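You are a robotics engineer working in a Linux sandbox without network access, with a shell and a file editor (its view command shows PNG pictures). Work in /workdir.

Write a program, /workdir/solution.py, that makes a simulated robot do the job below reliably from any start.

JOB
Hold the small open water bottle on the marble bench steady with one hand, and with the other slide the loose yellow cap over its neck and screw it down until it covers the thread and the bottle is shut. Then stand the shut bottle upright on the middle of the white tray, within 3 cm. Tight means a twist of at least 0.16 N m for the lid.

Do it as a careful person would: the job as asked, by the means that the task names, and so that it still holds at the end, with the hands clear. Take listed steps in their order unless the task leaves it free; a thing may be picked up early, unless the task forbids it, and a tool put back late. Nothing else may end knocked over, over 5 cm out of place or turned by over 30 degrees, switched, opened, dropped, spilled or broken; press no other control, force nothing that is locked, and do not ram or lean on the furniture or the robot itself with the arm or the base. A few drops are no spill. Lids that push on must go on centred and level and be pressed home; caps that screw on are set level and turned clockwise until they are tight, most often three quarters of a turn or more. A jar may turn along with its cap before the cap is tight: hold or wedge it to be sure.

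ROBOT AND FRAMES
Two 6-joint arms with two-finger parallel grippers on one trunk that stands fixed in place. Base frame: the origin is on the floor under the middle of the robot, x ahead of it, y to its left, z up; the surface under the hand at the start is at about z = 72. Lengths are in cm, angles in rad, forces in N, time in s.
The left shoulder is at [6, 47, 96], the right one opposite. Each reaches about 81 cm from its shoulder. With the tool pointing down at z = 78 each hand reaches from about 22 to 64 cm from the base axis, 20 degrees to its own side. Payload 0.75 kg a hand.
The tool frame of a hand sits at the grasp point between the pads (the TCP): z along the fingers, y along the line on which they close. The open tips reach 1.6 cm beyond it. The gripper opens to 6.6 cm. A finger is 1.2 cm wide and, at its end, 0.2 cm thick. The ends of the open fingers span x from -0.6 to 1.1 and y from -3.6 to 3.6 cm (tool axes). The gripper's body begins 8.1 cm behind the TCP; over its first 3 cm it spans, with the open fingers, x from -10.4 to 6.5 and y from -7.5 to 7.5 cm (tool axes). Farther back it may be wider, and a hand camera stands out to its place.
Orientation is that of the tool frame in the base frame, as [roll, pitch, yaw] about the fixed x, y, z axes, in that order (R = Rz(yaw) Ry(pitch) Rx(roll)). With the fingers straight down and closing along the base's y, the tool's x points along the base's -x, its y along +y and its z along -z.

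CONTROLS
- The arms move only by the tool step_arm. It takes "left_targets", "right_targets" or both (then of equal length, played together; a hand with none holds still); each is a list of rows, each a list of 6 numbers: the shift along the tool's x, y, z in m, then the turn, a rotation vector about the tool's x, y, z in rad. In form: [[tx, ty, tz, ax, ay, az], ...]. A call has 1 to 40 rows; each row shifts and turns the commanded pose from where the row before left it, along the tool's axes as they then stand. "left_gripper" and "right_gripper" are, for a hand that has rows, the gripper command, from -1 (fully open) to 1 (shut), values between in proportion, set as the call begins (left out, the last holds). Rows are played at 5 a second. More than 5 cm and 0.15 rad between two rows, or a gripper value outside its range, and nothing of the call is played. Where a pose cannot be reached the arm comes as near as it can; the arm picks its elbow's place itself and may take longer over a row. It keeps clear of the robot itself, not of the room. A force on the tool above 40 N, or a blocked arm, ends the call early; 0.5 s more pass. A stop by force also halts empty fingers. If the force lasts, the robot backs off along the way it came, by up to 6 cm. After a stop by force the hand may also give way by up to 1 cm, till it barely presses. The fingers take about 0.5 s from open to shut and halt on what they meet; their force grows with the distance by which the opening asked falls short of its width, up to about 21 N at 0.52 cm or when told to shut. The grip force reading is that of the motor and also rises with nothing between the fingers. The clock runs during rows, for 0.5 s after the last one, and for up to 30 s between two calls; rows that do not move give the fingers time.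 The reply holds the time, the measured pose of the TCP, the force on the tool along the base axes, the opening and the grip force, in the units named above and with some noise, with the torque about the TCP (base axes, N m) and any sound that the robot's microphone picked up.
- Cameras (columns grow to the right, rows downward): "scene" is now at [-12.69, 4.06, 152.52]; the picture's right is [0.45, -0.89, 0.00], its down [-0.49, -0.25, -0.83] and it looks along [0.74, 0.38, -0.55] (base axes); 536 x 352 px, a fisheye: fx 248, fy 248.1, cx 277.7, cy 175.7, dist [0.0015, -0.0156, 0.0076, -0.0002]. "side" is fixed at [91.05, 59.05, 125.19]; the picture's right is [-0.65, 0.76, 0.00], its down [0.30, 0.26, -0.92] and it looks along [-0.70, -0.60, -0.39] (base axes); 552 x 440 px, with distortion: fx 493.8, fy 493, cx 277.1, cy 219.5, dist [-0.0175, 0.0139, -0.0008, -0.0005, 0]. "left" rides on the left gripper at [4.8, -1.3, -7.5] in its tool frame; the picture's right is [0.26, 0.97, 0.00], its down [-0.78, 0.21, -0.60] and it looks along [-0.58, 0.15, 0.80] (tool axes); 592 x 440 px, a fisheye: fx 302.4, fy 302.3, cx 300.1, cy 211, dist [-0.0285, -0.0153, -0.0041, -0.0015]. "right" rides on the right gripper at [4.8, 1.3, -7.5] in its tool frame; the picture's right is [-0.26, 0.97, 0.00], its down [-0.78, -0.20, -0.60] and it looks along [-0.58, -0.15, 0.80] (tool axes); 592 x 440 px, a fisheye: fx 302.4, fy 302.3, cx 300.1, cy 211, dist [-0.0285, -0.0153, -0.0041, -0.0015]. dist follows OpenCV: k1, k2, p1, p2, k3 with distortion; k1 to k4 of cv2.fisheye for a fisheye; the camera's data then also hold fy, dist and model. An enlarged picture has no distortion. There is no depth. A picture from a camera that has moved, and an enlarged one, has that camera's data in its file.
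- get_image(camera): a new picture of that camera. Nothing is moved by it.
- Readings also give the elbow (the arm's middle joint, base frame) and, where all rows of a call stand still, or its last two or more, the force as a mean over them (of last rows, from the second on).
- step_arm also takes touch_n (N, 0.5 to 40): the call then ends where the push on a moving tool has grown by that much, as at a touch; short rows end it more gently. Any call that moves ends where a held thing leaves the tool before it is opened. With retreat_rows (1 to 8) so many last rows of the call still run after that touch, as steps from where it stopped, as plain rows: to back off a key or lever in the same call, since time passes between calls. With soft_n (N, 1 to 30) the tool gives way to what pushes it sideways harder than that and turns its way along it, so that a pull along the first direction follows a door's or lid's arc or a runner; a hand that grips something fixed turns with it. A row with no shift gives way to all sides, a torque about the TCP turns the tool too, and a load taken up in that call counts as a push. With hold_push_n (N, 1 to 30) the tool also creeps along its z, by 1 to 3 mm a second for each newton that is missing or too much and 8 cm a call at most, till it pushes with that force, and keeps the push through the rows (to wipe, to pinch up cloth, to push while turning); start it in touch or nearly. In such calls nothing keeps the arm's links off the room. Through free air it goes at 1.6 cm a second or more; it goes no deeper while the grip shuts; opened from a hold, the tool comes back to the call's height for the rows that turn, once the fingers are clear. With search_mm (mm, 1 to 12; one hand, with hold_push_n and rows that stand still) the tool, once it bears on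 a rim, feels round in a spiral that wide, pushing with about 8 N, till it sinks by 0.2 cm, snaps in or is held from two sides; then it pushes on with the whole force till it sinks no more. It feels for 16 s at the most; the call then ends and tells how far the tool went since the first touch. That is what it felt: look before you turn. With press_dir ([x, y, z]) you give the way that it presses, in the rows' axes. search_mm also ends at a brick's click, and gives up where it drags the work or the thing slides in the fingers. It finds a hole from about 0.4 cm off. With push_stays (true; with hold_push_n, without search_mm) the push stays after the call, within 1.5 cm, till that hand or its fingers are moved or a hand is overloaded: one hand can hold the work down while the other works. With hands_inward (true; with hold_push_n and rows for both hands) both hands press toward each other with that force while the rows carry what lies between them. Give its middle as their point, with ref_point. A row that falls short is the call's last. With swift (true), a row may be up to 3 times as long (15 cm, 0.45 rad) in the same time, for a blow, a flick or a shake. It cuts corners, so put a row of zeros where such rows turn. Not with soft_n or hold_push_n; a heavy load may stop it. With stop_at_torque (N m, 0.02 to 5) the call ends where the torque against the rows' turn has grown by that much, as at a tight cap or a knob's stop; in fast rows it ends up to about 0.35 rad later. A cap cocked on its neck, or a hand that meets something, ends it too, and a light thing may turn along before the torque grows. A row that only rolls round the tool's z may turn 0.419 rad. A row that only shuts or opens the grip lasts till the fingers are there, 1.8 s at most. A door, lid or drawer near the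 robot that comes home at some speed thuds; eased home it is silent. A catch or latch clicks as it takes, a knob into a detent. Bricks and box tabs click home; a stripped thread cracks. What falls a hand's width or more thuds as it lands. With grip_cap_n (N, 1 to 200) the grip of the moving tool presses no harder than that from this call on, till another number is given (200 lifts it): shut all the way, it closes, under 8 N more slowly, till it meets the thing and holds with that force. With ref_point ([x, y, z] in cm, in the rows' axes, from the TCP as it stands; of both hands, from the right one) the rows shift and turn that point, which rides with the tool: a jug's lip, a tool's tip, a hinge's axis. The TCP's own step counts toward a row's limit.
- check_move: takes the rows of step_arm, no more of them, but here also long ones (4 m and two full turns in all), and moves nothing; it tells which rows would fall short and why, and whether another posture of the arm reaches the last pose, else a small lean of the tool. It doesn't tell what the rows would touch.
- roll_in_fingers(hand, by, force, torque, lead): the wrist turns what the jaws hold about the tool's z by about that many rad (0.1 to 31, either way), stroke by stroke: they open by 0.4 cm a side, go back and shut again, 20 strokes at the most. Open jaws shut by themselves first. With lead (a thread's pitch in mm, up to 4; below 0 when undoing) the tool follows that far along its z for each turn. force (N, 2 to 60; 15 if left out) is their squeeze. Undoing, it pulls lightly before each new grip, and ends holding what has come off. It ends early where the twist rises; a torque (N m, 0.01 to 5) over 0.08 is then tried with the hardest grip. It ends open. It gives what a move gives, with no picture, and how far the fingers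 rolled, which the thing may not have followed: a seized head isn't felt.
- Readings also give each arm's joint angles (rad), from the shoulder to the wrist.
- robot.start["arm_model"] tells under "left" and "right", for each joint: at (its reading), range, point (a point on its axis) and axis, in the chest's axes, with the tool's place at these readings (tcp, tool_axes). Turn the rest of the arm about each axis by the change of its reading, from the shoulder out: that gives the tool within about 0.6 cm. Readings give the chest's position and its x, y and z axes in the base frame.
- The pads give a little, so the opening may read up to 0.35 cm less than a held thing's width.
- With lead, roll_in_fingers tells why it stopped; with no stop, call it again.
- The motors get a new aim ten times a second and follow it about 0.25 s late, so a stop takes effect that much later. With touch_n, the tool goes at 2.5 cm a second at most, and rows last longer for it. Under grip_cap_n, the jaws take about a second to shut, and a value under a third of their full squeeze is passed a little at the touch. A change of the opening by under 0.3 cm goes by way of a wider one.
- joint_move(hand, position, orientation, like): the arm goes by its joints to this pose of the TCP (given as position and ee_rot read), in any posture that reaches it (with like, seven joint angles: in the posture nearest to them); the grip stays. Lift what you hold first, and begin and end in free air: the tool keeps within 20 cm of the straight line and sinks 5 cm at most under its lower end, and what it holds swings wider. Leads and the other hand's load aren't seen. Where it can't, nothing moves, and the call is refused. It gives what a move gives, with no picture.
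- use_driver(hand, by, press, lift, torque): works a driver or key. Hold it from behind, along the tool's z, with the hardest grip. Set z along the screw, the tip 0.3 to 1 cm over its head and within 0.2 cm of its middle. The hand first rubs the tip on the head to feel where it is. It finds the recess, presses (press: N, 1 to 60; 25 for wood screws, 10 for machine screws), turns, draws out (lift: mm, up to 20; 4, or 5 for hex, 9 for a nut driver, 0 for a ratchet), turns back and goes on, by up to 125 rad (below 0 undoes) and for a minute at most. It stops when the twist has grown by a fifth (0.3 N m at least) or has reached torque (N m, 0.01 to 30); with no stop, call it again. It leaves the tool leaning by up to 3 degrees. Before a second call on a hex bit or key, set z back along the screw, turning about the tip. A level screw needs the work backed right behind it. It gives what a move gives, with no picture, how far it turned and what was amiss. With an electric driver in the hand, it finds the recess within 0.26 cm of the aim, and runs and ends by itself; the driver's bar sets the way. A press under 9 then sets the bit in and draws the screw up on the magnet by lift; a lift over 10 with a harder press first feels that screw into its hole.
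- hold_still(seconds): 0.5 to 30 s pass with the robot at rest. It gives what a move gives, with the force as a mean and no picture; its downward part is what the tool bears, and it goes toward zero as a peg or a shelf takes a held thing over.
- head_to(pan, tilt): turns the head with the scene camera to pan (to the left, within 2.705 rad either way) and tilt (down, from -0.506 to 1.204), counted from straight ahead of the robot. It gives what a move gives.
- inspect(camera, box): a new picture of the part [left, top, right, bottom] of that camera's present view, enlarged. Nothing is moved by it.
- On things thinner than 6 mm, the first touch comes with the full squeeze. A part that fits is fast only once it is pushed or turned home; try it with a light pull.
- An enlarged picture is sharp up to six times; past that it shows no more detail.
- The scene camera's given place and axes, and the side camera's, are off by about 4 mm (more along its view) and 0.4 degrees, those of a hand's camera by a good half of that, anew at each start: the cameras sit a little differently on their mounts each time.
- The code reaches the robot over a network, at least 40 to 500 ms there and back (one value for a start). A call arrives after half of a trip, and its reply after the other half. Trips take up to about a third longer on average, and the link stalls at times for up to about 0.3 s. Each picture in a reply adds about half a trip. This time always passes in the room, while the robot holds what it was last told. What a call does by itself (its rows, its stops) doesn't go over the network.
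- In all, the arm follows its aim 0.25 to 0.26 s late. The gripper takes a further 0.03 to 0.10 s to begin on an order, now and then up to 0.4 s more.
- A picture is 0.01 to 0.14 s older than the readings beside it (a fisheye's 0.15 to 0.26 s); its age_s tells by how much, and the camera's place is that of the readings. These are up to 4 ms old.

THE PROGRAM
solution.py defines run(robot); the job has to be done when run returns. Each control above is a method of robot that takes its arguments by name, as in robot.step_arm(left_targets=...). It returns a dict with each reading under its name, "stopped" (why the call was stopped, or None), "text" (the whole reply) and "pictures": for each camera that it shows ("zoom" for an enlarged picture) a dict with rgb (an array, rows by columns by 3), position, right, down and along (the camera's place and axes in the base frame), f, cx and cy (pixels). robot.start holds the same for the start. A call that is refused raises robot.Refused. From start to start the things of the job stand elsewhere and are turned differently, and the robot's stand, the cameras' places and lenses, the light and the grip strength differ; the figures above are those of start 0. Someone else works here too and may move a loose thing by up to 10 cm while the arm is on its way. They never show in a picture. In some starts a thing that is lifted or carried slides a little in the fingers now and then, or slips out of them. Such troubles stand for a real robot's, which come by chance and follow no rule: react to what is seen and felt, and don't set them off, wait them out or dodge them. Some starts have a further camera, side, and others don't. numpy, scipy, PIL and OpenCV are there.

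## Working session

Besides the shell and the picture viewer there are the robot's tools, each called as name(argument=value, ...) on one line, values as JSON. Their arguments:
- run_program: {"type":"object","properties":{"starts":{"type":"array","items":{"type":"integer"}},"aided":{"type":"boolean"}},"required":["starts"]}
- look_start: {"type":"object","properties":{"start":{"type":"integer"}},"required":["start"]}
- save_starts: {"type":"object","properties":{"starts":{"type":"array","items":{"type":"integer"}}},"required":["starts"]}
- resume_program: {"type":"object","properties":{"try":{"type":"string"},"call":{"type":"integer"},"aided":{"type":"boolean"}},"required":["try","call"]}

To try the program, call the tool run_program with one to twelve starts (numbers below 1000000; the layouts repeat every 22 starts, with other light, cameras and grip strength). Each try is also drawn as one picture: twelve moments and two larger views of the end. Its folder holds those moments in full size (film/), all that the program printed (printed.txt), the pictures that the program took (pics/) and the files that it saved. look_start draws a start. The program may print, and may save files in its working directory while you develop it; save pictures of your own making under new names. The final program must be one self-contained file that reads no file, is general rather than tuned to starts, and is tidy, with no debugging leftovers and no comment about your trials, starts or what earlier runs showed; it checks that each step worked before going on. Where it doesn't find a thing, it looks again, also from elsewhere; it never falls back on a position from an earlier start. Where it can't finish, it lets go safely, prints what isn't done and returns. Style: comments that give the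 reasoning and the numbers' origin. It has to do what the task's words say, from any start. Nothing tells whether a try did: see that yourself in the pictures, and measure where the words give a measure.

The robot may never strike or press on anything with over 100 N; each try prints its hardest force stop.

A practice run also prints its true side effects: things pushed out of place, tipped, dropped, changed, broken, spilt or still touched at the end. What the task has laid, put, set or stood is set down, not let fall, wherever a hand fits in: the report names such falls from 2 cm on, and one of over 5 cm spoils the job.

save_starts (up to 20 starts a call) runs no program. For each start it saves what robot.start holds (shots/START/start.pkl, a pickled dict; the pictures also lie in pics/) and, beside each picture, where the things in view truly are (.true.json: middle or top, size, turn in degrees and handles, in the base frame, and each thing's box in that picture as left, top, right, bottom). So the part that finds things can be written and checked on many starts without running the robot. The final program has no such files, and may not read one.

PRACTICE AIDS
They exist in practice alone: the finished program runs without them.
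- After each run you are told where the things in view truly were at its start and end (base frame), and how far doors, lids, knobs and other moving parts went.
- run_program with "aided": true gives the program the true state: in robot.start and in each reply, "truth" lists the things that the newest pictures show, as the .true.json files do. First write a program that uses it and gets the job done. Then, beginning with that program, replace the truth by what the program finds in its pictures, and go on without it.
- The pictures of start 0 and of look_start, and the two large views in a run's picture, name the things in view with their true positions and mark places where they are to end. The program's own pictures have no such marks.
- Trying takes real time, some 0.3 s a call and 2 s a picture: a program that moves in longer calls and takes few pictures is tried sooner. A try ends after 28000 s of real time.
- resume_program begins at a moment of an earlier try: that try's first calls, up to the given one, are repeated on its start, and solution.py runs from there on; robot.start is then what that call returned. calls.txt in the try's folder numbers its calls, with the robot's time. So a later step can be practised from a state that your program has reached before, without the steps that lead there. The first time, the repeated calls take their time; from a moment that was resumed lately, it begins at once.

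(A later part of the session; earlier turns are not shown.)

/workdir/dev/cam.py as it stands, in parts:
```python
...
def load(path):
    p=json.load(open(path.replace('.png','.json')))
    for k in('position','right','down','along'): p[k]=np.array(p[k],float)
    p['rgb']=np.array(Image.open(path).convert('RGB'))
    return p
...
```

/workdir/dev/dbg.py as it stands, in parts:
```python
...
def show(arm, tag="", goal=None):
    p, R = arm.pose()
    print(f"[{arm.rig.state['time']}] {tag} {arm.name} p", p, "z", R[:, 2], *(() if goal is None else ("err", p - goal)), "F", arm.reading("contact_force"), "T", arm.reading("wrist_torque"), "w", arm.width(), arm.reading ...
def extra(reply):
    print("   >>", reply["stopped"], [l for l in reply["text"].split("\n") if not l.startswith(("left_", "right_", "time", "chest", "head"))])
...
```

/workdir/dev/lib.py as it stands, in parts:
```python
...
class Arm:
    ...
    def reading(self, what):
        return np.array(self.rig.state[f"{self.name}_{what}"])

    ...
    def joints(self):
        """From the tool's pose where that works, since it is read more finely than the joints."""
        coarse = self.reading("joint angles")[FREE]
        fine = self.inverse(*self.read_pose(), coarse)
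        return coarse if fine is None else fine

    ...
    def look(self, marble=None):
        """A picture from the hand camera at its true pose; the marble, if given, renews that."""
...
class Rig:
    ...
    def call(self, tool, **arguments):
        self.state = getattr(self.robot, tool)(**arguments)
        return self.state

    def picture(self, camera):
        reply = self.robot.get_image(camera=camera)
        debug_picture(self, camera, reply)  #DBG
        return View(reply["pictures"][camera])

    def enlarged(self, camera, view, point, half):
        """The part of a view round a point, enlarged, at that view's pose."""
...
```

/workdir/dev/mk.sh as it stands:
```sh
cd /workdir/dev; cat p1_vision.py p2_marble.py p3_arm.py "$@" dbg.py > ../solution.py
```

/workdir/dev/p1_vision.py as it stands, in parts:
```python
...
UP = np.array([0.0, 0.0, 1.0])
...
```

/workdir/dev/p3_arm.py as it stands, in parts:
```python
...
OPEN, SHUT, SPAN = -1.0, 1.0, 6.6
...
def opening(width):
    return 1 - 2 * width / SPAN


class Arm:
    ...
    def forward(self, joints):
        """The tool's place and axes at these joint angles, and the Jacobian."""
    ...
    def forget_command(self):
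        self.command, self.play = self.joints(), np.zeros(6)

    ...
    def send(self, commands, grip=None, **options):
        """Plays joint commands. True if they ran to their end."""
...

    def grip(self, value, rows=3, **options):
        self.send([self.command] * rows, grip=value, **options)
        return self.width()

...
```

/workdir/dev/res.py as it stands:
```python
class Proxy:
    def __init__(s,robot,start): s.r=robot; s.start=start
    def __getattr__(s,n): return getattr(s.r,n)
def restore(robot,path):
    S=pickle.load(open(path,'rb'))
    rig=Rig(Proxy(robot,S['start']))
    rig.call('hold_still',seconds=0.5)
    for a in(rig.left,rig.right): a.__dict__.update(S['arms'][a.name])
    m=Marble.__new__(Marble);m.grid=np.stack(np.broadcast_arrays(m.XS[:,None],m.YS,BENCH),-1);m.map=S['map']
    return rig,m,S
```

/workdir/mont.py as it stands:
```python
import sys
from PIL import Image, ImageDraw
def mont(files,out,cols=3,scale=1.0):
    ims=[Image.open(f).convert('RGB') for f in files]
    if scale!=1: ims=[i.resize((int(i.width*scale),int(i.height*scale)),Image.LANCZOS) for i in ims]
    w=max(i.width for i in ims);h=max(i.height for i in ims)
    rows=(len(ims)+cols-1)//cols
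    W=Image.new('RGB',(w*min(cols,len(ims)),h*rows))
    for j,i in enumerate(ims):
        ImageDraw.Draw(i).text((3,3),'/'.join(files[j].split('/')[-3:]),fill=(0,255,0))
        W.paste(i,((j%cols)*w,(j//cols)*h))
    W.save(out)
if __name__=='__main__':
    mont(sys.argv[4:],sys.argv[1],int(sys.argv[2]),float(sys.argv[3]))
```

View /tmp/m.png

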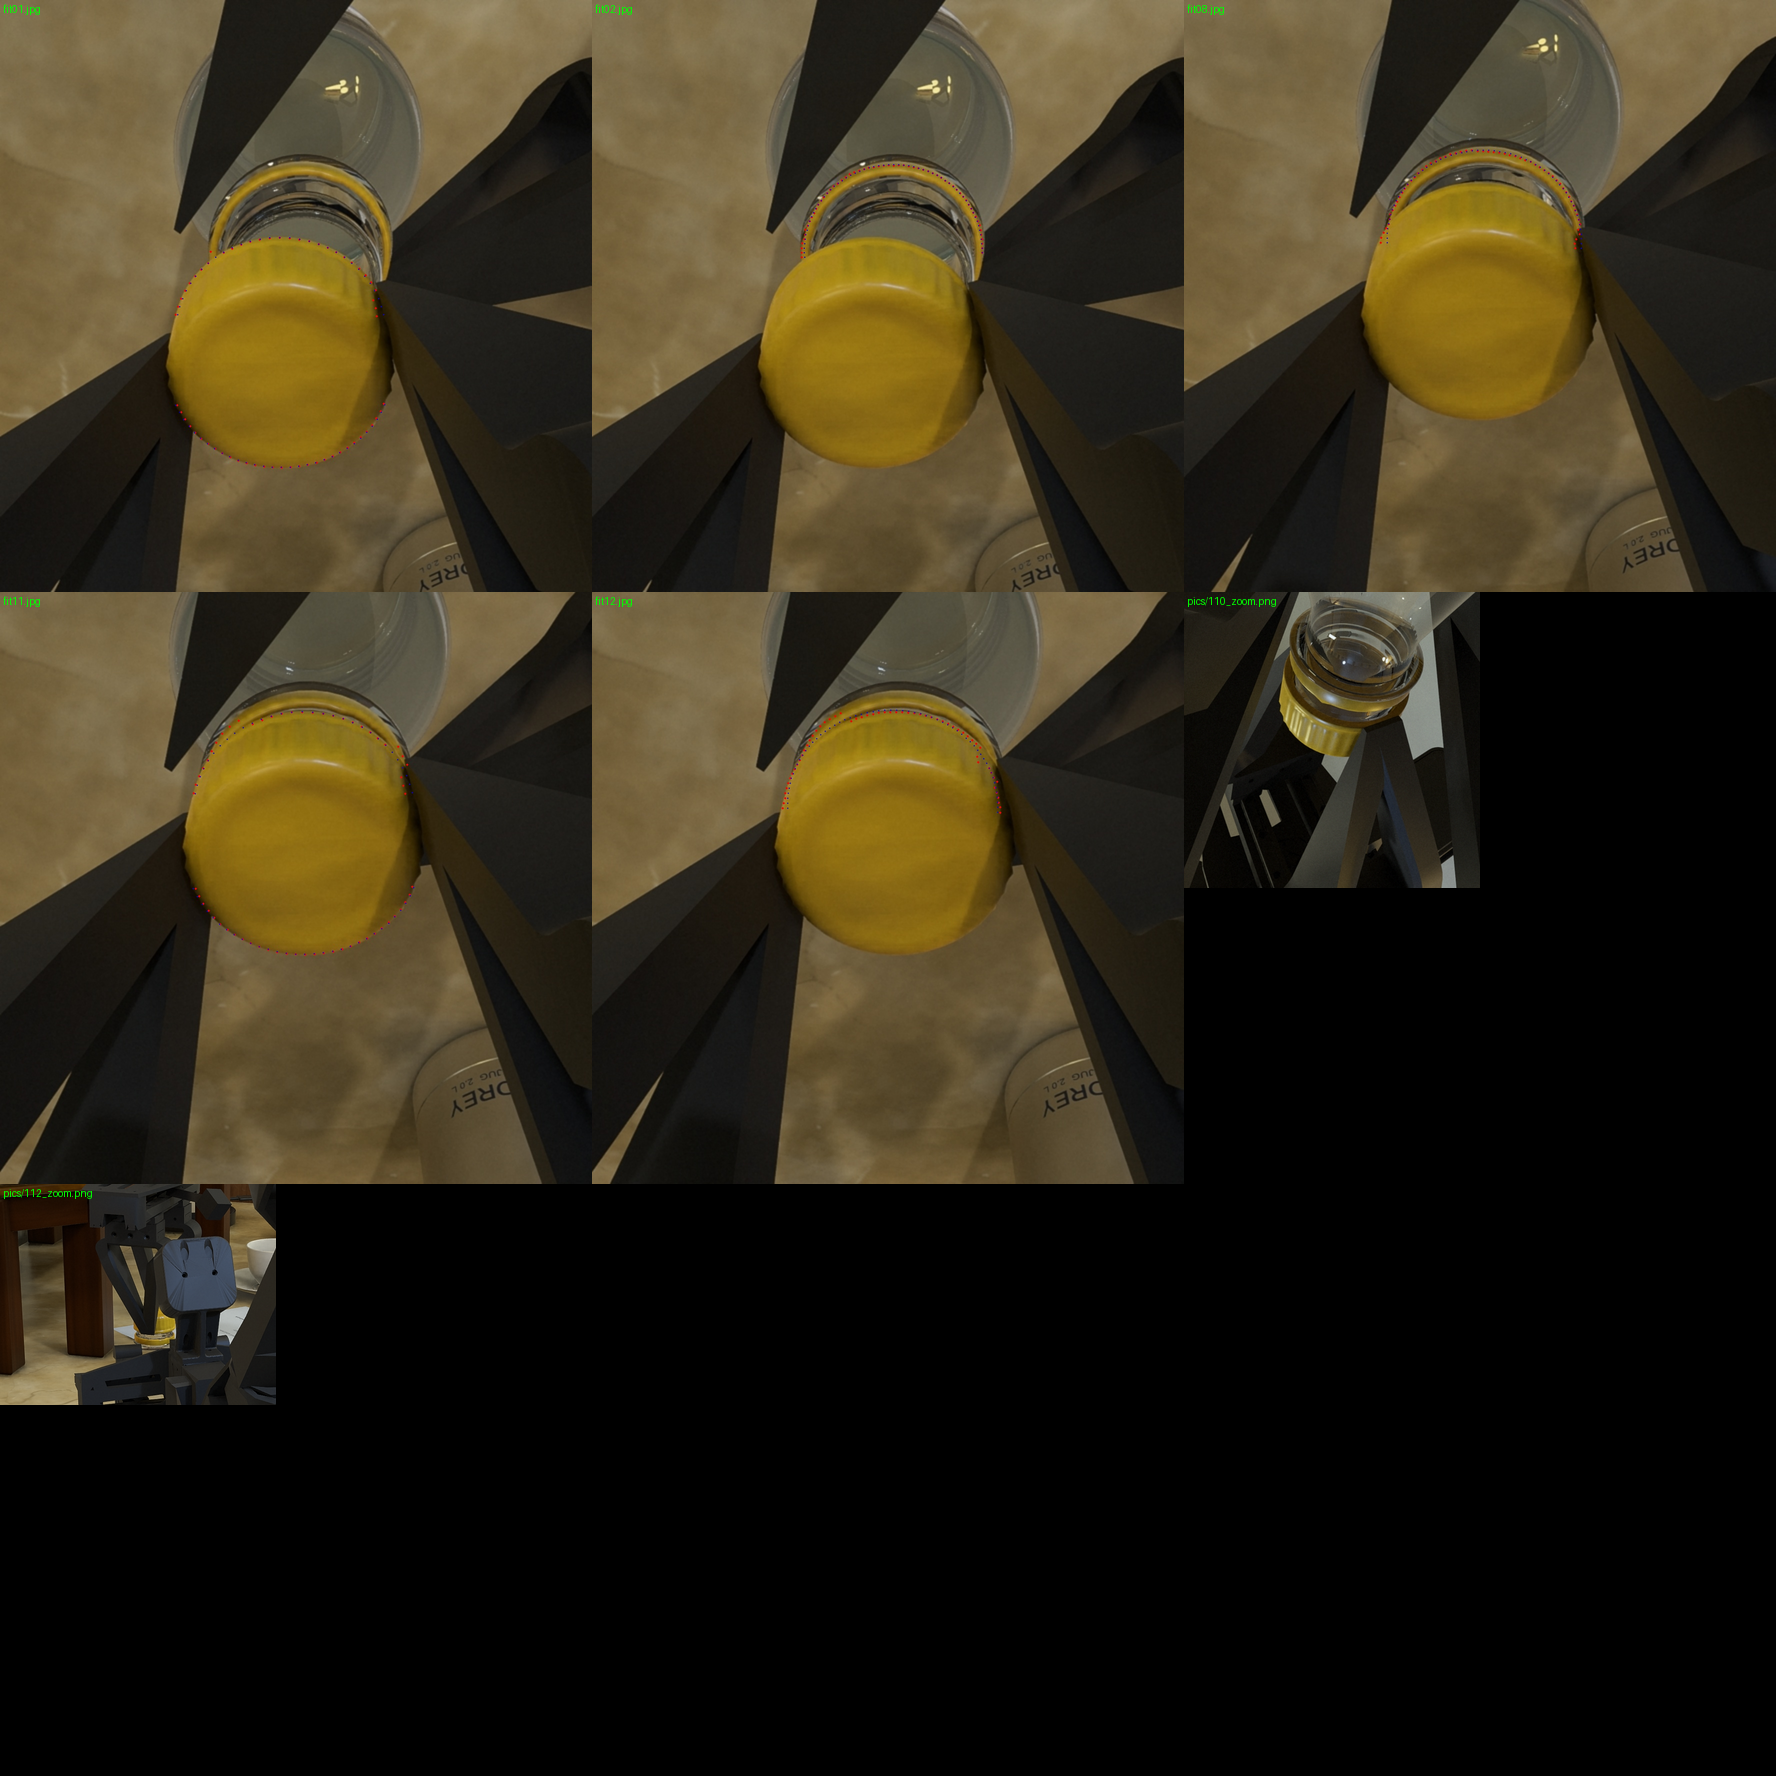

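```bash
cd /workdir; tail -38 runs/010_start7/calls.txt | tr '\n' ';'; python -c "
import pickle
s=pickle.load(open('shots/7/start.pkl','rb'));print(s['arm_model']['right']['range'],s['arm_model']['right']['at'])"
cat > dev/e7.py <<'EOF'
def run(robot):
    rig,marble,S=restore(robot,'/workdir/runs/009_start7/state.pkl');L,R=rig.left,rig.right
    show(R);print(R.reading('joint angles'))
    for k in range(6):
        r=rig.call('roll_in_fingers',hand='right',by=2.0,force=20,torque=0.25,lead=3.0);show(R,'roll');extra(r);print(R.reading('joint angles'))
        v=R.look();rig.enlarged('right',v,S['ring']+2*UP,110);show(R)
EOF
sh dev/mk.sh res.py e7.py
```

```text
57 76.0 s inspect;58 76.4 s get_image;59 76.8 s inspect;60 77.2 s inspect;61 78.6 s hold_still;62 78.8 s get_image;63 79.2 s inspect;64 80.8 s step_arm;65 81.0 s get_image;66 81.4 s inspect;67 82.8 s step_arm;68 83.1 s get_image;69 83.5 s inspect;70 84.9 s step_arm;71 85.2 s get_image;72 85.5 s inspect;73 87.5 s step_arm;74 87.7 s get_image;75 88.1 s inspect;76 89.5 s step_arm;77 89.8 s get_image;78 90.2 s inspect;79 91.5 s step_arm;80 91.8 s get_image;81 92.2 s inspect;82 93.6 s step_arm;83 93.8 s get_image;84 94.2 s inspect;85 95.6 s step_arm;86 95.9 s get_image;87 96.2 s inspect;88 97.7 s step_arm;89 97.9 s get_image;90 98.3 s inspect;91 98.8 s get_image;92 99.1 s inspect;93 99.5 s get_image;94 100.0 s inspect;[[-3.05433, 3.05433], [-1.81514, 1.22173], [0.0, 0.0], [0.03491, 3.10669], [-3.05433, 3.05433], [-1.8326, 2.19911], [-3.05433, 3.05433]] [0.86202, 0.04939, 0.0, 1.25664, -0.00052, 1.84534, 0.85975]
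```

resume_program(try="010_start7", call=79, aided=true)

```text
start 7: the program ran to its end; ended at 278 s after 19 calls; force stops 0; side effects: water bottle is still touched; water bottle/cap is still touched; picture: runs/011_start7/film.png
truly, at the start (base frame, cm): still water bottle middle [41.1, -9.4, 82.6], turned -122.0 degrees; white tray middle [44.9, 16.5, 72.9], turned -127.0 degrees; lid middle [39.0, -25.0, 72.6], turned -90.0 degrees
truly, at the end (base frame, cm): still water bottle middle [40.6, -9.3, 82.7], turned -126.0 degrees; white tray middle [44.9, 16.5, 72.9], turned -127.0 degrees; lid middle [41.0, -9.7, 93.3], turned 169.0 degrees; steel flask middle [72.6, -7.5, 86.6], turned -87.0 degrees; flask lid middle [72.5, -5.9, 101.2], turned -87.0 degrees
pped: the arm has no room for the strokes']
[0.82 0.63 0.   1.03 0.01 1.49 3.06]
[151.0]  right p [42.28 -8.47 93.86] z [-0.04  0.02 -1.  ] F [-3.8 -1.9 -0.3] T [-0.01 -0.15  0.03] w 2.78 16.3 still [40.5, -9.3, 82.7] yaw -124.0 tilt 2; lid [40.8, -9.6, 93.3] yaw 173.0 tilt 2;
[179.2] roll right p [42.24 -8.62 93.78] z [-0.04  0.01 -1.  ] F [-4.2 -1.4 -0.2] T [ 0.   -0.14 -0.03] w 2.87 17.5 still [40.5, -9.2, 82.7] yaw -125.0 tilt 3; lid [40.9, -9.6, 93.3] yaw 172.0 tilt 3;
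   >> the arm has no room for the strokes ['fingers rolled: 0.052', 'strokes: 3', 'stopped: the arm has no room for the strokes']
[0.81 0.63 0.   1.04 0.02 1.49 3.06]
[179.2]  right p [42.24 -8.62 93.78] z [-0.04  0.01 -1.  ] F [-4.2 -1.4 -0.2] T [ 0.   -0.14 -0.03] w 2.87 17.5 still [40.5, -9.2, 82.7] yaw -125.0 tilt 3; lid [40.9, -9.6, 93.3] yaw 172.0 tilt 3;
[206.6] roll right p [42.11 -8.68 93.63] z [-0.05  0.02 -1.  ] F [4.2 7.  2.7] T [-0.25  0.09 -0.03] w 2.9 16.1 still [40.6, -9.3, 82.7] yaw -125.0 tilt 2; lid [40.8, -9.6, 93.2] yaw 172.0 tilt 2;
   >> the arm has no room for the strokes ['fingers rolled: 0.052', 'strokes: 3', 'stopped: the arm has no room for the strokes']
[0.81 0.63 0.   1.04 0.03 1.49 3.06]
[206.6]  right p [42.11 -8.68 93.63] z [-0.05  0.02 -1.  ] F [4.2 7.  2.7] T [-0.25  0.09 -0.03] w 2.9 16.1 still [40.6, -9.3, 82.7] yaw -125.0 tilt 2; lid [40.8, -9.6, 93.2] yaw 172.0 tilt 2;
[235.0] roll right p [42.05 -8.83 93.54] z [-0.06  0.02 -1.  ] F [12.7 13.7  6.7] T [-0.27  0.33  0.04] w 2.99 15.9 still [40.7, -9.3, 82.7] yaw -125.0 tilt 2; lid [40.9, -9.6, 93.3] yaw 171.0 tilt 2;
   >> the arm has no room for the strokes ['fingers rolled: 0.052', 'strokes: 3', 'stopped: the arm has no room for the strokes']
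[0.81 0.63 0.   1.05 0.03 1.49 2.99]
[235.0]  right p [42.05 -8.83 93.54] z [-0.06  0.02 -1.  ] F [12.7 13.7  6.7] T [-0.27  0.33  0.04] w 2.99 15.9 still [40.7, -9.3, 82.7] yaw -125.0 tilt 2; lid [40.9, -9.6, 93.3] yaw 171.0 tilt 2;
[277.1] roll right p [42.22 -9.13 92.85] z [-0.07  0.02 -1.  ] F [5.3 6.4 3.5] T [-0.28 -0.05 -0.14] w 3.36 16.2 still [40.6, -9.3, 82.7] yaw -126.0 tilt 3; lid [40.9, -9.7, 93.3] yaw 170.0 tilt 3;
   >> the grip shut on nothing ['fingers rolled: 0.0', 'strokes: 0', 'stopped: the grip shut on nothing']
[0.8  0.63 0.   1.07 0.04 1.47 3.07]
[277.1]  right p [42.22 -9.13 92.85] z [-0.07  0.02 -1.  ] F [5.3 6.4 3.5] T [-0.28 -0.05 -0.14] w 3.36 16.2 still [40.6, -9.3, 82.7] yaw -126.0 tilt 3; lid [40.9, -9.7, 93.3] yaw 170.0 tilt 3;
```

```bash
cd /workdir; cat runs/011_start7/printed.txt; cd runs/011_start7; python ../../mont.py /tmp/m.png 3 0.8 $(ls pics/*zoom.png | tail -6)
```

```text
[92.8]  right p [41.88 -9.03 94.27] z [ 0.  0. -1.] F [-12.4 -13.8  -2.4] T [ 0.2  -0.37 -0.03] w 3.04 27.0 still [40.7, -9.5, 82.7] yaw -124.0 tilt 0; lid [40.7, -9.4, 93.3] yaw -90.0 tilt 0;
[ 0.83  0.59  0.    1.1  -0.02  1.45  0.81]
[124.5] roll right p [42.14 -8.4  93.87] z [-0.03  0.   -1.  ] F [-13.3 -12.8  -2. ] T [ 0.34 -0.44  0.01] w 2.78 18.3 still [40.6, -9.5, 82.7] yaw -124.0 tilt 1; lid [40.7, -9.5, 93.2] yaw 173.0 tilt 1;
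   >> the arm has no room for the strokes ['fingers rolled: 1.798', 'strokes: 5', 'stopped: the arm has no room for the strokes']
[0.82 0.63 0.   1.03 0.   1.49 3.06]
[124.5]  right p [42.14 -8.4  93.87] z [-0.03  0.   -1.  ] F [-13.3 -12.8  -2. ] T [ 0.34 -0.44  0.01] w 2.78 18.3 still [40.6, -9.5, 82.7] yaw -124.0 tilt 1; lid [40.7, -9.5, 93.2] yaw 173.0 tilt 1;
[151.0] roll right p [42.28 -8.47 93.86] z [-0.04  0.02 -1.  ] F [-3.8 -1.9 -0.3] T [-0.01 -0.15  0.03] w 2.78 16.3 still [40.5, -9.3, 82.7] yaw -124.0 tilt 2; lid [40.8, -9.6, 93.3] yaw 173.0 tilt 2;
   >> the arm has no room for the strokes ['fingers rolled: 0.052', 'strokes: 3', 'stopped: the arm has no room for the strokes']
[0.82 0.63 0.   1.03 0.01 1.49 3.06]
[151.0]  right p [42.28 -8.47 93.86] z [-0.04  0.02 -1.  ] F [-3.8 -1.9 -0.3] T [-0.01 -0.15  0.03] w 2.78 16.3 still [40.5, -9.3, 82.7] yaw -124.0 tilt 2; lid [40.8, -9.6, 93.3] yaw 173.0 tilt 2;
[179.2] roll right p [42.24 -8.62 93.78] z [-0.04  0.01 -1.  ] F [-4.2 -1.4 -0.2] T [ 0.   -0.14 -0.03] w 2.87 17.5 still [40.5, -9.2, 82.7] yaw -125.0 tilt 3; lid [40.9, -9.6, 93.3] yaw 172.0 tilt 3;
   >> the arm has no room for the strokes ['fingers rolled: 0.052', 'strokes: 3', 'stopped: the arm has no room for the strokes']
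[0.81 0.63 0.   1.04 0.02 1.49 3.06]
[179.2]  right p [42.24 -8.62 93.78] z [-0.04  0.01 -1.  ] F [-4.2 -1.4 -0.2] T [ 0.   -0.14 -0.03] w 2.87 17.5 still [40.5, -9.2, 82.7] yaw -125.0 tilt 3; lid [40.9, -9.6, 93.3] yaw 172.0 tilt 3;
[206.6] roll right p [42.11 -8.68 93.63] z [-0.05  0.02 -1.  ] F [4.2 7.  2.7] T [-0.25  0.09 -0.03] w 2.9 16.1 still [40.6, -9.3, 82.7] yaw -125.0 tilt 2; lid [40.8, -9.6, 93.2] yaw 172.0 tilt 2;
   >> the arm has no room for the strokes ['fingers rolled: 0.052', 'strokes: 3', 'stopped: the arm has no room for the strokes']
[0.81 0.63 0.   1.04 0.03 1.49 3.06]
[206.6]  right p [42.11 -8.68 93.63] z [-0.05  0.02 -1.  ] F [4.2 7.  2.7] T [-0.25  0.09 -0.03] w 2.9 16.1 still [40.6, -9.3, 82.7] yaw -125.0 tilt 2; lid [40.8, -9.6, 93.2] yaw 172.0 tilt 2;
[235.0] roll right p [42.05 -8.83 93.54] z [-0.06  0.02 -1.  ] F [12.7 13.7  6.7] T [-0.27  0.33  0.04] w 2.99 15.9 still [40.7, -9.3, 82.7] yaw -125.0 tilt 2; lid [40.9, -9.6, 93.3] yaw 171.0 tilt 2;
   >> the arm has no room for the strokes ['fingers rolled: 0.052', 'strokes: 3', 'stopped: the arm has no room for the strokes']
[0.81 0.63 0.   1.05 0.03 1.49 2.99]
[235.0]  right p [42.05 -8.83 93.54] z [-0.06  0.02 -1.  ] F [12.7 13.7  6.7] T [-0.27  0.33  0.04] w 2.99 15.9 still [40.7, -9.3, 82.7] yaw -125.0 tilt 2; lid [40.9, -9.6, 93.3] yaw 171.0 tilt 2;
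[277.1] roll right p [42.22 -9.13 92.85] z [-0.07  0.02 -1.  ] F [5.3 6.4 3.5] T [-0.28 -0.05 -0.14] w 3.36 16.2 still [40.6, -9.3, 82.7] yaw -126.0 tilt 3; lid [40.9, -9.7, 93.3] yaw 170.0 tilt 3;
   >> the grip shut on nothing ['fingers rolled: 0.0', 'strokes: 0', 'stopped: the grip shut on nothing']
[0.8  0.63 0.   1.07 0.04 1.47 3.07]
[277.1]  right p [42.22 -9.13 92.85] z [-0.07  0.02 -1.  ] F [5.3 6.4 3.5] T [-0.28 -0.05 -0.14] w 3.36 16.2 still [40.6, -9.3, 82.7] yaw -126.0 tilt 3; lid [40.9, -9.7, 93.3] yaw 170.0 tilt 3;
```

```bash
cd /workdir; python - <<'EOF'
import re
s=open('dev/p3_arm.py').read()
s=s.replace('''    def grip(self, value''','''    def roll(self, angle, sink=0.0, spin=0.14, **options):
        """Turns the last joint alone, so about the fingers' true axis, while sinking so many cm."""
        down = np.linalg.solve(self.forward(self.command)[2], np.r_[-sink * UP, 0, 0, 0])
        count = int(np.ceil(abs(angle) / spin))
        return self.send([self.command + part * (down + angle * np.eye(6)[5])
                          for part in np.arange(1, count + 1) / count], **options)

    def grip(self, value''')
open('dev/p3_arm.py','w').write(s)
EOF
cat > dev/e7.py <<'EOF'
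def run(robot):
    rig,marble,S=restore(robot,'/workdir/runs/009_start7/state.pkl');L,R=rig.left,rig.right
    R.forget_command()
    show(R);print(R.reading('joint angles'))
    def pic():
        v=R.look();rig.enlarged('right',v,S['ring']+2*UP,110)
    for k in range(2):
        R.roll(1.0,0.04,stop_at_torque=0.25);show(R,'roll');print(R.reading('joint angles'));extra(rig.state);pic()
    for s in range(3):
        R.grip(opening(4.4));show(R,'open')
        for k in range(5):
            R.roll(-1.0,0,spin=0.4);show(R,'back');print(R.reading('joint angles'));extra(rig.state)
            if s==0: pic()
        R.grip(SHUT);show(R,'shut');pic()
        for k in range(5):
            ok=R.roll(1.0,0.04,stop_at_torque=0.25);show(R,'roll');print(R.reading('joint angles'));extra(rig.state);pic()
            if not ok: return
EOF
sh dev/mk.sh res.py e7.py
```

```text
(no output)
```

resume_program(try="010_start7", call=79, aided=true)

```text
start 7: the program ran to its end; ended at 127 s after 35 calls; force stops 0; side effects: water bottle is still touched; water bottle/cap is still touched; picture: runs/012_start7/film.png
truly, at the start (base frame, cm): still water bottle middle [41.1, -9.4, 82.6], turned -122.0 degrees; white tray middle [44.9, 16.5, 72.9], turned -127.0 degrees; lid middle [39.0, -25.0, 72.6], turned -90.0 degrees
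truly, at the end (base frame, cm): still water bottle middle [40.9, -9.4, 82.7], turned -128.0 degrees; white tray middle [44.9, 16.5, 72.9], turned -127.0 degrees; lid middle [41.2, -9.3, 93.0], turned -4.0 degrees; steel flask middle [72.6, -7.5, 86.6], turned -87.0 degrees; flask lid middle [72.5, -5.9, 101.2], turned -87.0 degrees
 [2.094, -3.84]"]
[108.5] back right p [41.9  -9.01 93.92] z [-0.  0. -1.] F [-8.6 -8.7 -2.8] T [ 0.2  -0.21  0.  ] w 4.44 0.1 still [40.8, -9.4, 82.7] yaw -124.0 tilt 0; lid [40.9, -9.4, 93.2] yaw 156.0 tilt 0;
[ 0.83  0.59  0.    1.1  -0.02  1.45 -0.19]
   >> None ["right joints allow a turn about the tool's z of: [3.142, -2.793]"]
[110.9] back right p [41.89 -9.01 93.96] z [-0.01  0.   -1.  ] F [ -9.7 -10.8  -1.8] T [ 0.24 -0.25 -0.02] w 4.44 0.0 still [40.8, -9.4, 82.7] yaw -124.0 tilt 0; lid [40.8, -9.4, 93.2] yaw 156.0 tilt 0;
[ 0.83  0.59  0.    1.1  -0.02  1.45 -1.19]
   >> None ["right joints allow a turn about the tool's z of: [4.189, -1.745]"]
[113.2] back right p [41.92 -9.01 93.93] z [-0.  0. -1.] F [1.  0.3 1.8] T [ 0.06 -0.06 -0.01] w 4.44 0.1 still [40.8, -9.4, 82.7] yaw -124.0 tilt 0; lid [40.8, -9.4, 93.2] yaw 156.0 tilt 0;
[ 0.83  0.59  0.    1.1  -0.02  1.45 -2.19]
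   >> None ["right joints allow a turn about the tool's z of: [5.236, -0.873]"]
[115.8] shut right p [41.86 -9.03 93.83] z [-0.01  0.   -1.  ] F [4.7 5.2 4.5] T [-0.25  0.    0.01] w 3.02 26.8 still [40.8, -9.4, 82.7] yaw -124.0 tilt 0; lid [40.8, -9.4, 93.2] yaw 156.0 tilt 0;
[119.2] roll right p [41.85 -9.12 93.78] z [-0.01 -0.   -1.  ] F [-12.5 -13.7  -0.3] T [ 0.18 -0.33  0.09] w 3.02 26.9 still [40.8, -9.4, 82.7] yaw -124.0 tilt 1; lid [40.9, -9.3, 93.1] yaw 99.0 tilt 1;
[ 0.83  0.6   0.    1.1  -0.02  1.46 -1.2 ]
   >> None ["right joints allow a turn about the tool's z of: [4.189, -1.745]"]
[122.6] roll right p [41.8  -9.05 93.74] z [-0.01 -0.   -1.  ] F [ -9.4 -13.2   0.1] T [ 0.35 -0.21  0.07] w 3.02 26.5 still [40.9, -9.4, 82.7] yaw -124.0 tilt 1; lid [41.1, -9.3, 93.1] yaw 42.0 tilt 1;
[ 0.83  0.6   0.    1.1  -0.02  1.45 -0.2 ]
   >> None ["right joints allow a turn about the tool's z of: [3.142, -2.793]"]
EARLY right stopped in row 8 (right hand): the torque grew by the amount asked; the commanded pose is now the measured one []
[126.0] roll right p [41.79 -8.99 93.68] z [-0.01 -0.   -1.  ] F [-2.5 -3.2 -1.7] T [ 0.29 -0.05 -0.27] w 3.02 26.8 still [40.9, -9.3, 82.7] yaw -128.0 tilt 1; lid [41.2, -9.3, 93.0] yaw -4.0 tilt 1;
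[ 0.83  0.6   0.    1.1  -0.02  1.45  0.62]
   >> stopped in row 8 (right hand): the torque grew by the amount asked; the commanded pose is now the measured one ["right joints allow a turn about the tool's z of: [2.443, -3.665]", 'stopped in row 8 (right hand): the torque grew by the amount asked; the commanded pose is now the measured one']
```

```bash
cd /workdir; cat runs/012_start7/printed.txt | sed 's/still //'; cd runs/012_start7; python ../../mont.py /tmp/m.png 4 0.6 $(ls pics/*zoom.png | tail -16)
```

```text
[92.8]  right p [41.88 -9.03 94.27] z [ 0.  0. -1.] F [-12.4 -13.7  -2.4] T [ 0.19 -0.37 -0.03] w 3.04 27.0 [40.7, -9.5, 82.7] yaw -124.0 tilt 0; lid [40.7, -9.4, 93.3] yaw -90.0 tilt 0;
[ 0.83  0.59  0.    1.1  -0.02  1.45  0.81]
[95.4] roll right p [42.   -9.15 94.21] z [ 0. -0. -1.] F [-5.1 -7.7  0.8] T [ 0.09 -0.12  0.07] w 3.04 27.4 [41.0, -9.3, 82.7] yaw -124.0 tilt 0; lid [41.0, -9.3, 93.2] yaw -146.0 tilt 0;
[ 0.82  0.59  0.    1.1  -0.02  1.45  1.8 ]
   >> None ["right joints allow a turn about the tool's z of: [1.222, -4.712]"]
[98.8] roll right p [41.91 -9.1  94.15] z [-0.  0. -1.] F [-1.6 -4.4  3.9] T [-0.22  0.05  0.1 ] w 3.04 27.1 [41.1, -9.2, 82.7] yaw -124.0 tilt 1; lid [41.2, -9.2, 93.2] yaw 156.0 tilt 1;
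[ 0.83  0.59  0.    1.1  -0.02  1.45  2.8 ]
   >> None ["right joints allow a turn about the tool's z of: [0.175, -5.76]"]
[102.3] open right p [41.91 -9.1  94.14] z [-0.  0. -1.] F [2.5 1.9 0.6] T [0.03 0.06 0.  ] w 4.44 0.0 [40.9, -9.3, 82.7] yaw -124.0 tilt 0; lid [40.9, -9.4, 93.2] yaw 156.0 tilt 0;
[103.9] back right p [41.92 -9.05 93.97] z [-0.  0. -1.] F [2.9 3.1 4.5] T [-0.27  0.25 -0.06] w 4.44 0.0 [40.9, -9.4, 82.7] yaw -124.0 tilt 0; lid [40.9, -9.4, 93.2] yaw 156.0 tilt 0;
[ 0.83  0.59  0.    1.1  -0.02  1.45  1.81]
   >> None ["right joints allow a turn about the tool's z of: [1.222, -4.712]"]
[106.2] back right p [41.93 -9.04 93.94] z [-0.  0. -1.] F [-4.2 -4.7  0.3] T [-0.12 -0.04 -0.05] w 4.44 0.1 [40.8, -9.4, 82.7] yaw -124.0 tilt 0; lid [40.9, -9.4, 93.2] yaw 156.0 tilt 0;
[ 0.83  0.59  0.    1.1  -0.02  1.45  0.81]
   >> None ["right joints allow a turn about the tool's z of: [2.094, -3.84]"]
[108.5] back right p [41.9  -9.01 93.92] z [-0.  0. -1.] F [-8.6 -8.7 -2.8] T [ 0.2  -0.21  0.  ] w 4.44 0.1 [40.8, -9.4, 82.7] yaw -124.0 tilt 0; lid [40.9, -9.4, 93.2] yaw 156.0 tilt 0;
[ 0.83  0.59  0.    1.1  -0.02  1.45 -0.19]
   >> None ["right joints allow a turn about the tool's z of: [3.142, -2.793]"]
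[110.9] back right p [41.89 -9.01 93.96] z [-0.01  0.   -1.  ] F [ -9.7 -10.8  -1.8] T [ 0.24 -0.25 -0.02] w 4.44 0.0 [40.8, -9.4, 82.7] yaw -124.0 tilt 0; lid [40.8, -9.4, 93.2] yaw 156.0 tilt 0;
[ 0.83  0.59  0.    1.1  -0.02  1.45 -1.19]
   >> None ["right joints allow a turn about the tool's z of: [4.189, -1.745]"]
[113.2] back right p [41.92 -9.01 93.93] z [-0.  0. -1.] F [1.  0.3 1.8] T [ 0.06 -0.06 -0.01] w 4.44 0.1 [40.8, -9.4, 82.7] yaw -124.0 tilt 0; lid [40.8, -9.4, 93.2] yaw 156.0 tilt 0;
[ 0.83  0.59  0.    1.1  -0.02  1.45 -2.19]
   >> None ["right joints allow a turn about the tool's z of: [5.236, -0.873]"]
[115.8] shut right p [41.86 -9.03 93.83] z [-0.01  0.   -1.  ] F [4.7 5.2 4.5] T [-0.25  0.    0.01] w 3.02 26.8 [40.8, -9.4, 82.7] yaw -124.0 tilt 0; lid [40.8, -9.4, 93.2] yaw 156.0 tilt 0;
[119.2] roll right p [41.85 -9.12 93.78] z [-0.01 -0.   -1.  ] F [-12.5 -13.7  -0.3] T [ 0.18 -0.33  0.09] w 3.02 26.9 [40.8, -9.4, 82.7] yaw -124.0 tilt 1; lid [40.9, -9.3, 93.1] yaw 99.0 tilt 1;
[ 0.83  0.6   0.    1.1  -0.02  1.46 -1.2 ]
   >> None ["right joints allow a turn about the tool's z of: [4.189, -1.745]"]
[122.6] roll right p [41.8  -9.05 93.74] z [-0.01 -0.   -1.  ] F [ -9.4 -13.2   0.1] T [ 0.35 -0.21  0.07] w 3.02 26.5 [40.9, -9.4, 82.7] yaw -124.0 tilt 1; lid [41.1, -9.3, 93.1] yaw 42.0 tilt 1;
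[ 0.83  0.6   0.    1.1  -0.02  1.45 -0.2 ]
   >> None ["right joints allow a turn about the tool's z of: [3.142, -2.793]"]
EARLY right stopped in row 8 (right hand): the torque grew by the amount asked; the commanded pose is now the measured one []
[126.0] roll right p [41.79 -8.99 93.68] z [-0.01 -0.   -1.  ] F [-2.5 -3.2 -1.7] T [ 0.29 -0.05 -0.27] w 3.02 26.8 [40.9, -9.3, 82.7] yaw -128.0 tilt 1; lid [41.2, -9.3, 93.0] yaw -4.0 tilt 1;
[ 0.83  0.6   0.    1.1  -0.02  1.45  0.62]
   >> stopped in row 8 (right hand): the torque grew by the amount asked; the commanded pose is now the measured one ["right joints allow a turn about the tool's z of: [2.443, -3.665]", 'stopped in row 8 (right hand): the torque grew by the amount asked; the commanded pose is now the measured one']
```

View /tmp/m.png

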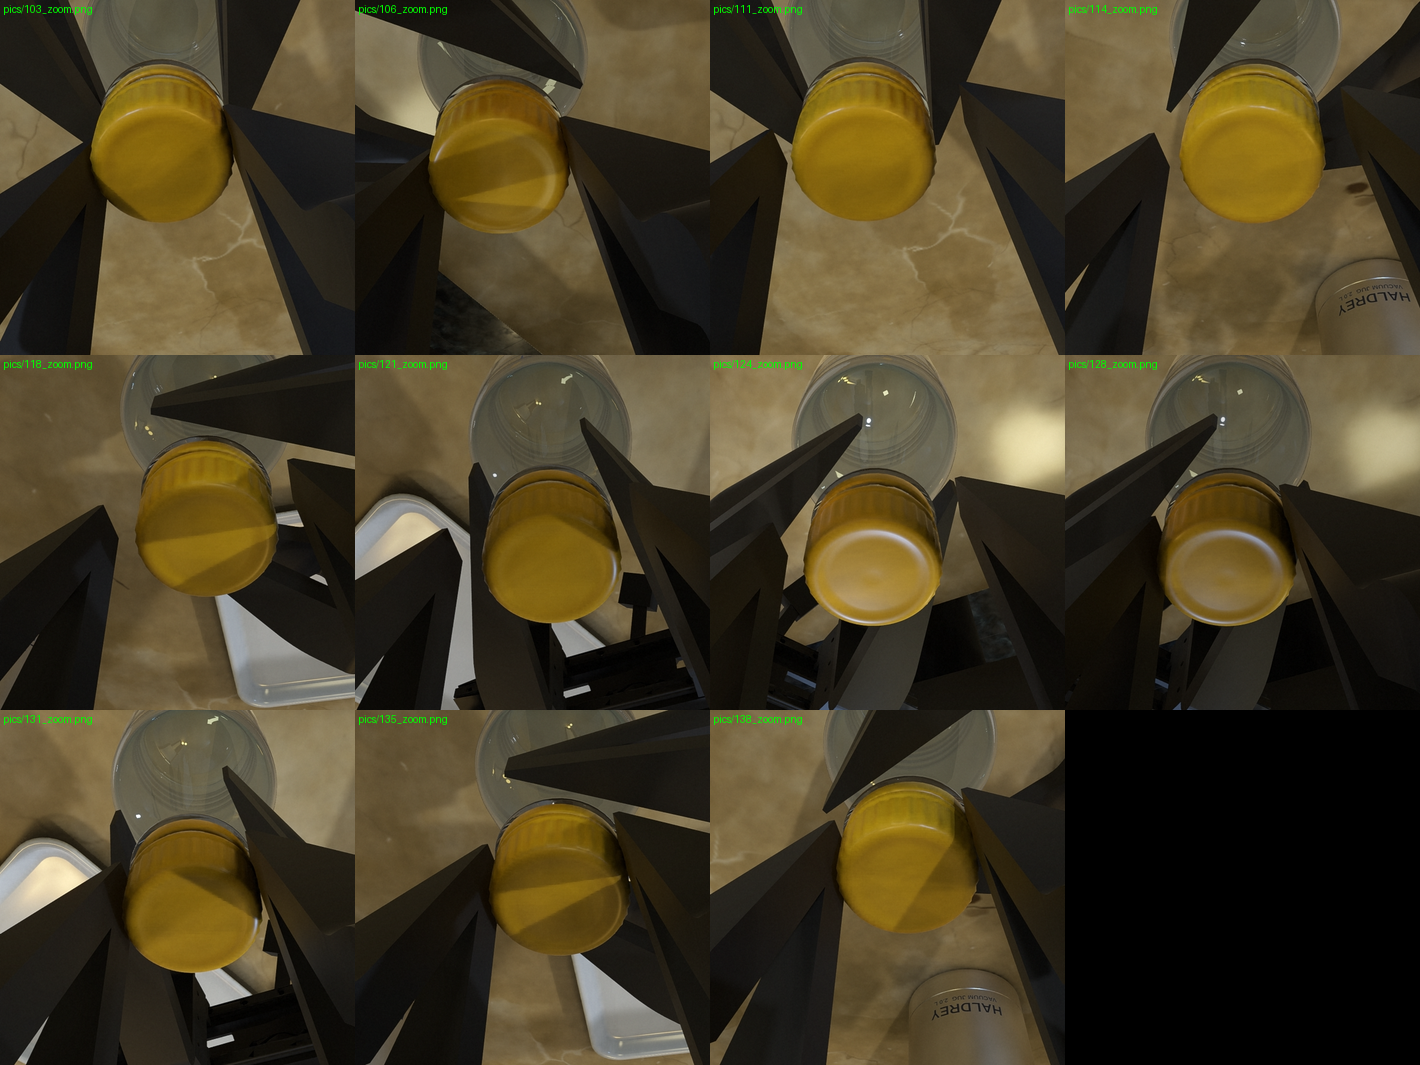

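```bash
cd /workdir; tail -14 runs/012_start7/calls.txt | tr '\n' ';'
cat > dev/e7.py <<'EOF'
def run(robot):
    rig,marble,S=restore(robot,'/workdir/runs/009_start7/state.pkl');L,R=rig.left,rig.right
    R.forget_command()
    c0=R.command[5]
    def step(a):
        R.roll(a,0.0)
        rig.picture('scene')
        T=rig.truth
        print(f"cmd {R.command[5]-c0:.3f} q {R.joints()[5]-c0:.3f} Tz {R.reading('wrist_torque')[2]} L Tz {L.reading('wrist_torque')[2]} bottle {T['still water bottle']['yaw']} lid {T['lid']['yaw']} z {T['lid']['centre']}",[l for l in rig.state['text'].split('\n') if 'sound' in l or 'hear' in l or 'crack' in l])
    step(0.3);step(0.2)
    for k in range(24): step(0.04)
    print(rig.state['text'])
    R.grip(opening(4.4));step(0.01);show(R)
EOF
sh dev/mk.sh res.py e7.py
```

```text
101 113.5 s get_image;102 113.9 s inspect;103 115.8 s step_arm;104 116.1 s get_image;105 116.5 s inspect;106 119.2 s step_arm;107 119.5 s get_image;108 119.9 s inspect;109 122.6 s step_arm;110 122.9 s get_image;111 123.2 s inspect;112 126.0 s step_arm;113 126.3 s get_image;114 126.7 s inspect;
```

resume_program(try="012_start7", call=111, aided=true)

```text
start 7: the program ran to its end; ended at 170 s after 56 calls; force stops 0; side effects: water bottle is still touched; water bottle/cap is still touched; picture: runs/013_start7/film.png
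truly, at the start (base frame, cm): still water bottle middle [41.1, -9.4, 82.6], turned -122.0 degrees; white tray middle [44.9, 16.5, 72.9], turned -127.0 degrees; lid middle [39.0, -25.0, 72.6], turned -90.0 degrees
truly, at the end (base frame, cm): still water bottle middle [41.3, -9.1, 82.7], turned -161.0 degrees; white tray middle [44.9, 16.5, 72.9], turned -127.0 degrees; lid middle [41.7, -9.2, 93.1], turned -37.0 degrees; steel flask middle [72.6, -7.5, 86.6], turned -87.0 degrees; flask lid middle [72.5, -5.9, 101.2], turned -87.0 degrees
 0.36 L Tz -0.3 bottle -127.0 lid -4.0 z [41.1, -9.4, 93.1] []
cmd 0.860 q 0.850 Tz 0.2 L Tz -0.22 bottle -130.0 lid -7.0 z [41.1, -9.4, 93.1] []
cmd 0.900 q 0.882 Tz 0.3 L Tz -0.12 bottle -132.0 lid -9.0 z [41.1, -9.3, 93.1] []
cmd 0.940 q 0.928 Tz 0.23 L Tz -0.12 bottle -135.0 lid -11.0 z [41.1, -9.3, 93.1] []
cmd 0.980 q 0.956 Tz 0.31 L Tz -0.18 bottle -136.0 lid -13.0 z [41.1, -9.4, 93.1] []
cmd 1.020 q 0.992 Tz 0.39 L Tz -0.32 bottle -138.0 lid -15.0 z [41.0, -9.4, 93.1] []
cmd 1.060 q 1.044 Tz 0.32 L Tz -0.28 bottle -141.0 lid -18.0 z [41.0, -9.3, 93.0] []
cmd 1.100 q 1.082 Tz 0.29 L Tz -0.26 bottle -143.0 lid -20.0 z [41.0, -9.3, 93.0] []
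cmd 1.140 q 1.129 Tz 0.19 L Tz -0.05 bottle -146.0 lid -22.0 z [41.0, -9.3, 93.0] []
cmd 1.180 q 1.157 Tz 0.32 L Tz -0.32 bottle -147.0 lid -24.0 z [41.0, -9.3, 93.0] []
cmd 1.220 q 1.194 Tz 0.35 L Tz -0.35 bottle -149.0 lid -26.0 z [41.0, -9.3, 93.0] []
cmd 1.260 q 1.235 Tz 0.39 L Tz -0.32 bottle -152.0 lid -28.0 z [41.0, -9.3, 93.0] []
cmd 1.300 q 1.275 Tz 0.41 L Tz -0.21 bottle -154.0 lid -31.0 z [41.1, -9.3, 93.0] []
cmd 1.340 q 1.312 Tz 0.44 L Tz -0.26 bottle -156.0 lid -33.0 z [41.1, -9.4, 93.0] []
cmd 1.380 q 1.353 Tz 0.47 L Tz -0.28 bottle -158.0 lid -35.0 z [41.1, -9.4, 93.0] []
cmd 1.420 q 1.381 Tz 0.7 L Tz -0.55 bottle -160.0 lid -36.0 z [41.2, -9.5, 93.1] []
cmd 1.460 q 1.409 Tz 0.82 L Tz -0.6 bottle -161.0 lid -38.0 z [41.2, -9.5, 93.1] []
time: 166.2
left_position: [40.9, -9.74, 90.8]
left_ee_rot: [1.576, 1.498, 0.543]
left_contact_force: [1.6, 1.1, -2.4]
left_wrist_torque: [-0.09, -0.12, -0.6]
left_grip_width: 2.55
left_gripper_force: 26.4
left_joint angles: [1.014, 0.808, 0.0, 1.566, -0.024, -0.803, -0.058]
left_elbow: [19.6, 25.09, 112.4]
right_position: [41.1, -9.39, 93.6]
right_ee_rot: [-3.126, 0.015, 2.758]
right_contact_force: [3.6, 3.1, 3.4]
right_wrist_torque: [0.26, 0.04, 0.82]
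right_grip_width: 3.04
right_gripper_force: 27.0
right_joint angles: [0.827, 0.6, 0.0, 1.096, -0.019, 1.454, 1.215]
right_elbow: [20.81, -30.9, 117.41]
right joints allow a turn about the tool's z of: [1.745, -4.189]
chest position: [0.01, -0.01, 96.01]
chest axes: [[1.0, 0.0, 0.0], [0.0, 1.0, 0.0], [0.0, 0.0, 1.0]]
head pan, tilt: [0.0, 0.852]
cmd 1.470 q 1.467 Tz 0.03 L Tz -0.06 bottle -161.0 lid -37.0 z [41.7, -9.2, 93.1] []
[169.5]  right p [41.89 -9.21 93.68] z [-0.01 -0.   -1.  ] F [1.9 2.  3.9] T [ 0.02 -0.23  0.03] w 4.35 0.2 still [41.3, -9.1, 82.7] yaw -161.0 tilt 2; lid [41.7, -9.2, 93.1] yaw -37.0 tilt 2;
```

```bash
cd /workdir; cat runs/013_start7/printed.txt | sed 's/still //'
```

```text
cmd 0.300 q 0.299 Tz 0.1 L Tz -0.14 bottle -124.0 lid 25.0 z [41.0, -9.3, 93.1] []
cmd 0.500 q 0.485 Tz 0.25 L Tz -0.21 bottle -124.0 lid 14.0 z [41.1, -9.3, 93.1] []
cmd 0.540 q 0.526 Tz 0.25 L Tz -0.18 bottle -125.0 lid 12.0 z [41.1, -9.3, 93.1] []
cmd 0.580 q 0.562 Tz 0.26 L Tz -0.22 bottle -125.0 lid 9.0 z [41.1, -9.3, 93.1] []
cmd 0.620 q 0.604 Tz 0.31 L Tz -0.27 bottle -126.0 lid 7.0 z [41.1, -9.3, 93.1] []
cmd 0.660 q 0.646 Tz 0.34 L Tz -0.26 bottle -126.0 lid 5.0 z [41.1, -9.3, 93.1] []
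cmd 0.700 q 0.685 Tz 0.29 L Tz -0.24 bottle -126.0 lid 3.0 z [41.1, -9.3, 93.1] []
cmd 0.740 q 0.725 Tz 0.29 L Tz -0.23 bottle -127.0 lid 0.0 z [41.1, -9.4, 93.1] []
cmd 0.780 q 0.763 Tz 0.34 L Tz -0.31 bottle -127.0 lid -2.0 z [41.1, -9.4, 93.1] []
cmd 0.820 q 0.797 Tz 0.36 L Tz -0.3 bottle -127.0 lid -4.0 z [41.1, -9.4, 93.1] []
cmd 0.860 q 0.850 Tz 0.2 L Tz -0.22 bottle -130.0 lid -7.0 z [41.1, -9.4, 93.1] []
cmd 0.900 q 0.882 Tz 0.3 L Tz -0.12 bottle -132.0 lid -9.0 z [41.1, -9.3, 93.1] []
cmd 0.940 q 0.928 Tz 0.23 L Tz -0.12 bottle -135.0 lid -11.0 z [41.1, -9.3, 93.1] []
cmd 0.980 q 0.956 Tz 0.31 L Tz -0.18 bottle -136.0 lid -13.0 z [41.1, -9.4, 93.1] []
cmd 1.020 q 0.992 Tz 0.39 L Tz -0.32 bottle -138.0 lid -15.0 z [41.0, -9.4, 93.1] []
cmd 1.060 q 1.044 Tz 0.32 L Tz -0.28 bottle -141.0 lid -18.0 z [41.0, -9.3, 93.0] []
cmd 1.100 q 1.082 Tz 0.29 L Tz -0.26 bottle -143.0 lid -20.0 z [41.0, -9.3, 93.0] []
cmd 1.140 q 1.129 Tz 0.19 L Tz -0.05 bottle -146.0 lid -22.0 z [41.0, -9.3, 93.0] []
cmd 1.180 q 1.157 Tz 0.32 L Tz -0.32 bottle -147.0 lid -24.0 z [41.0, -9.3, 93.0] []
cmd 1.220 q 1.194 Tz 0.35 L Tz -0.35 bottle -149.0 lid -26.0 z [41.0, -9.3, 93.0] []
cmd 1.260 q 1.235 Tz 0.39 L Tz -0.32 bottle -152.0 lid -28.0 z [41.0, -9.3, 93.0] []
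cmd 1.300 q 1.275 Tz 0.41 L Tz -0.21 bottle -154.0 lid -31.0 z [41.1, -9.3, 93.0] []
cmd 1.340 q 1.312 Tz 0.44 L Tz -0.26 bottle -156.0 lid -33.0 z [41.1, -9.4, 93.0] []
cmd 1.380 q 1.353 Tz 0.47 L Tz -0.28 bottle -158.0 lid -35.0 z [41.1, -9.4, 93.0] []
cmd 1.420 q 1.381 Tz 0.7 L Tz -0.55 bottle -160.0 lid -36.0 z [41.2, -9.5, 93.1] []
cmd 1.460 q 1.409 Tz 0.82 L Tz -0.6 bottle -161.0 lid -38.0 z [41.2, -9.5, 93.1] []
time: 166.2
left_position: [40.9, -9.74, 90.8]
left_ee_rot: [1.576, 1.498, 0.543]
left_contact_force: [1.6, 1.1, -2.4]
left_wrist_torque: [-0.09, -0.12, -0.6]
left_grip_width: 2.55
left_gripper_force: 26.4
left_joint angles: [1.014, 0.808, 0.0, 1.566, -0.024, -0.803, -0.058]
left_elbow: [19.6, 25.09, 112.4]
right_position: [41.1, -9.39, 93.6]
right_ee_rot: [-3.126, 0.015, 2.758]
right_contact_force: [3.6, 3.1, 3.4]
right_wrist_torque: [0.26, 0.04, 0.82]
right_grip_width: 3.04
right_gripper_force: 27.0
right_joint angles: [0.827, 0.6, 0.0, 1.096, -0.019, 1.454, 1.215]
right_elbow: [20.81, -30.9, 117.41]
right joints allow a turn about the tool's z of: [1.745, -4.189]
chest position: [0.01, -0.01, 96.01]
chest axes: [[1.0, 0.0, 0.0], [0.0, 1.0, 0.0], [0.0, 0.0, 1.0]]
head pan, tilt: [0.0, 0.852]
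cmd 1.470 q 1.467 Tz 0.03 L Tz -0.06 bottle -161.0 lid -37.0 z [41.7, -9.2, 93.1] []
[169.5]  right p [41.89 -9.21 93.68] z [-0.01 -0.   -1.  ] F [1.9 2.  3.9] T [ 0.02 -0.23  0.03] w 4.35 0.2 [41.3, -9.1, 82.7] yaw -161.0 tilt 2; lid [41.7, -9.2, 93.1] yaw -37.0 tilt 2;
```

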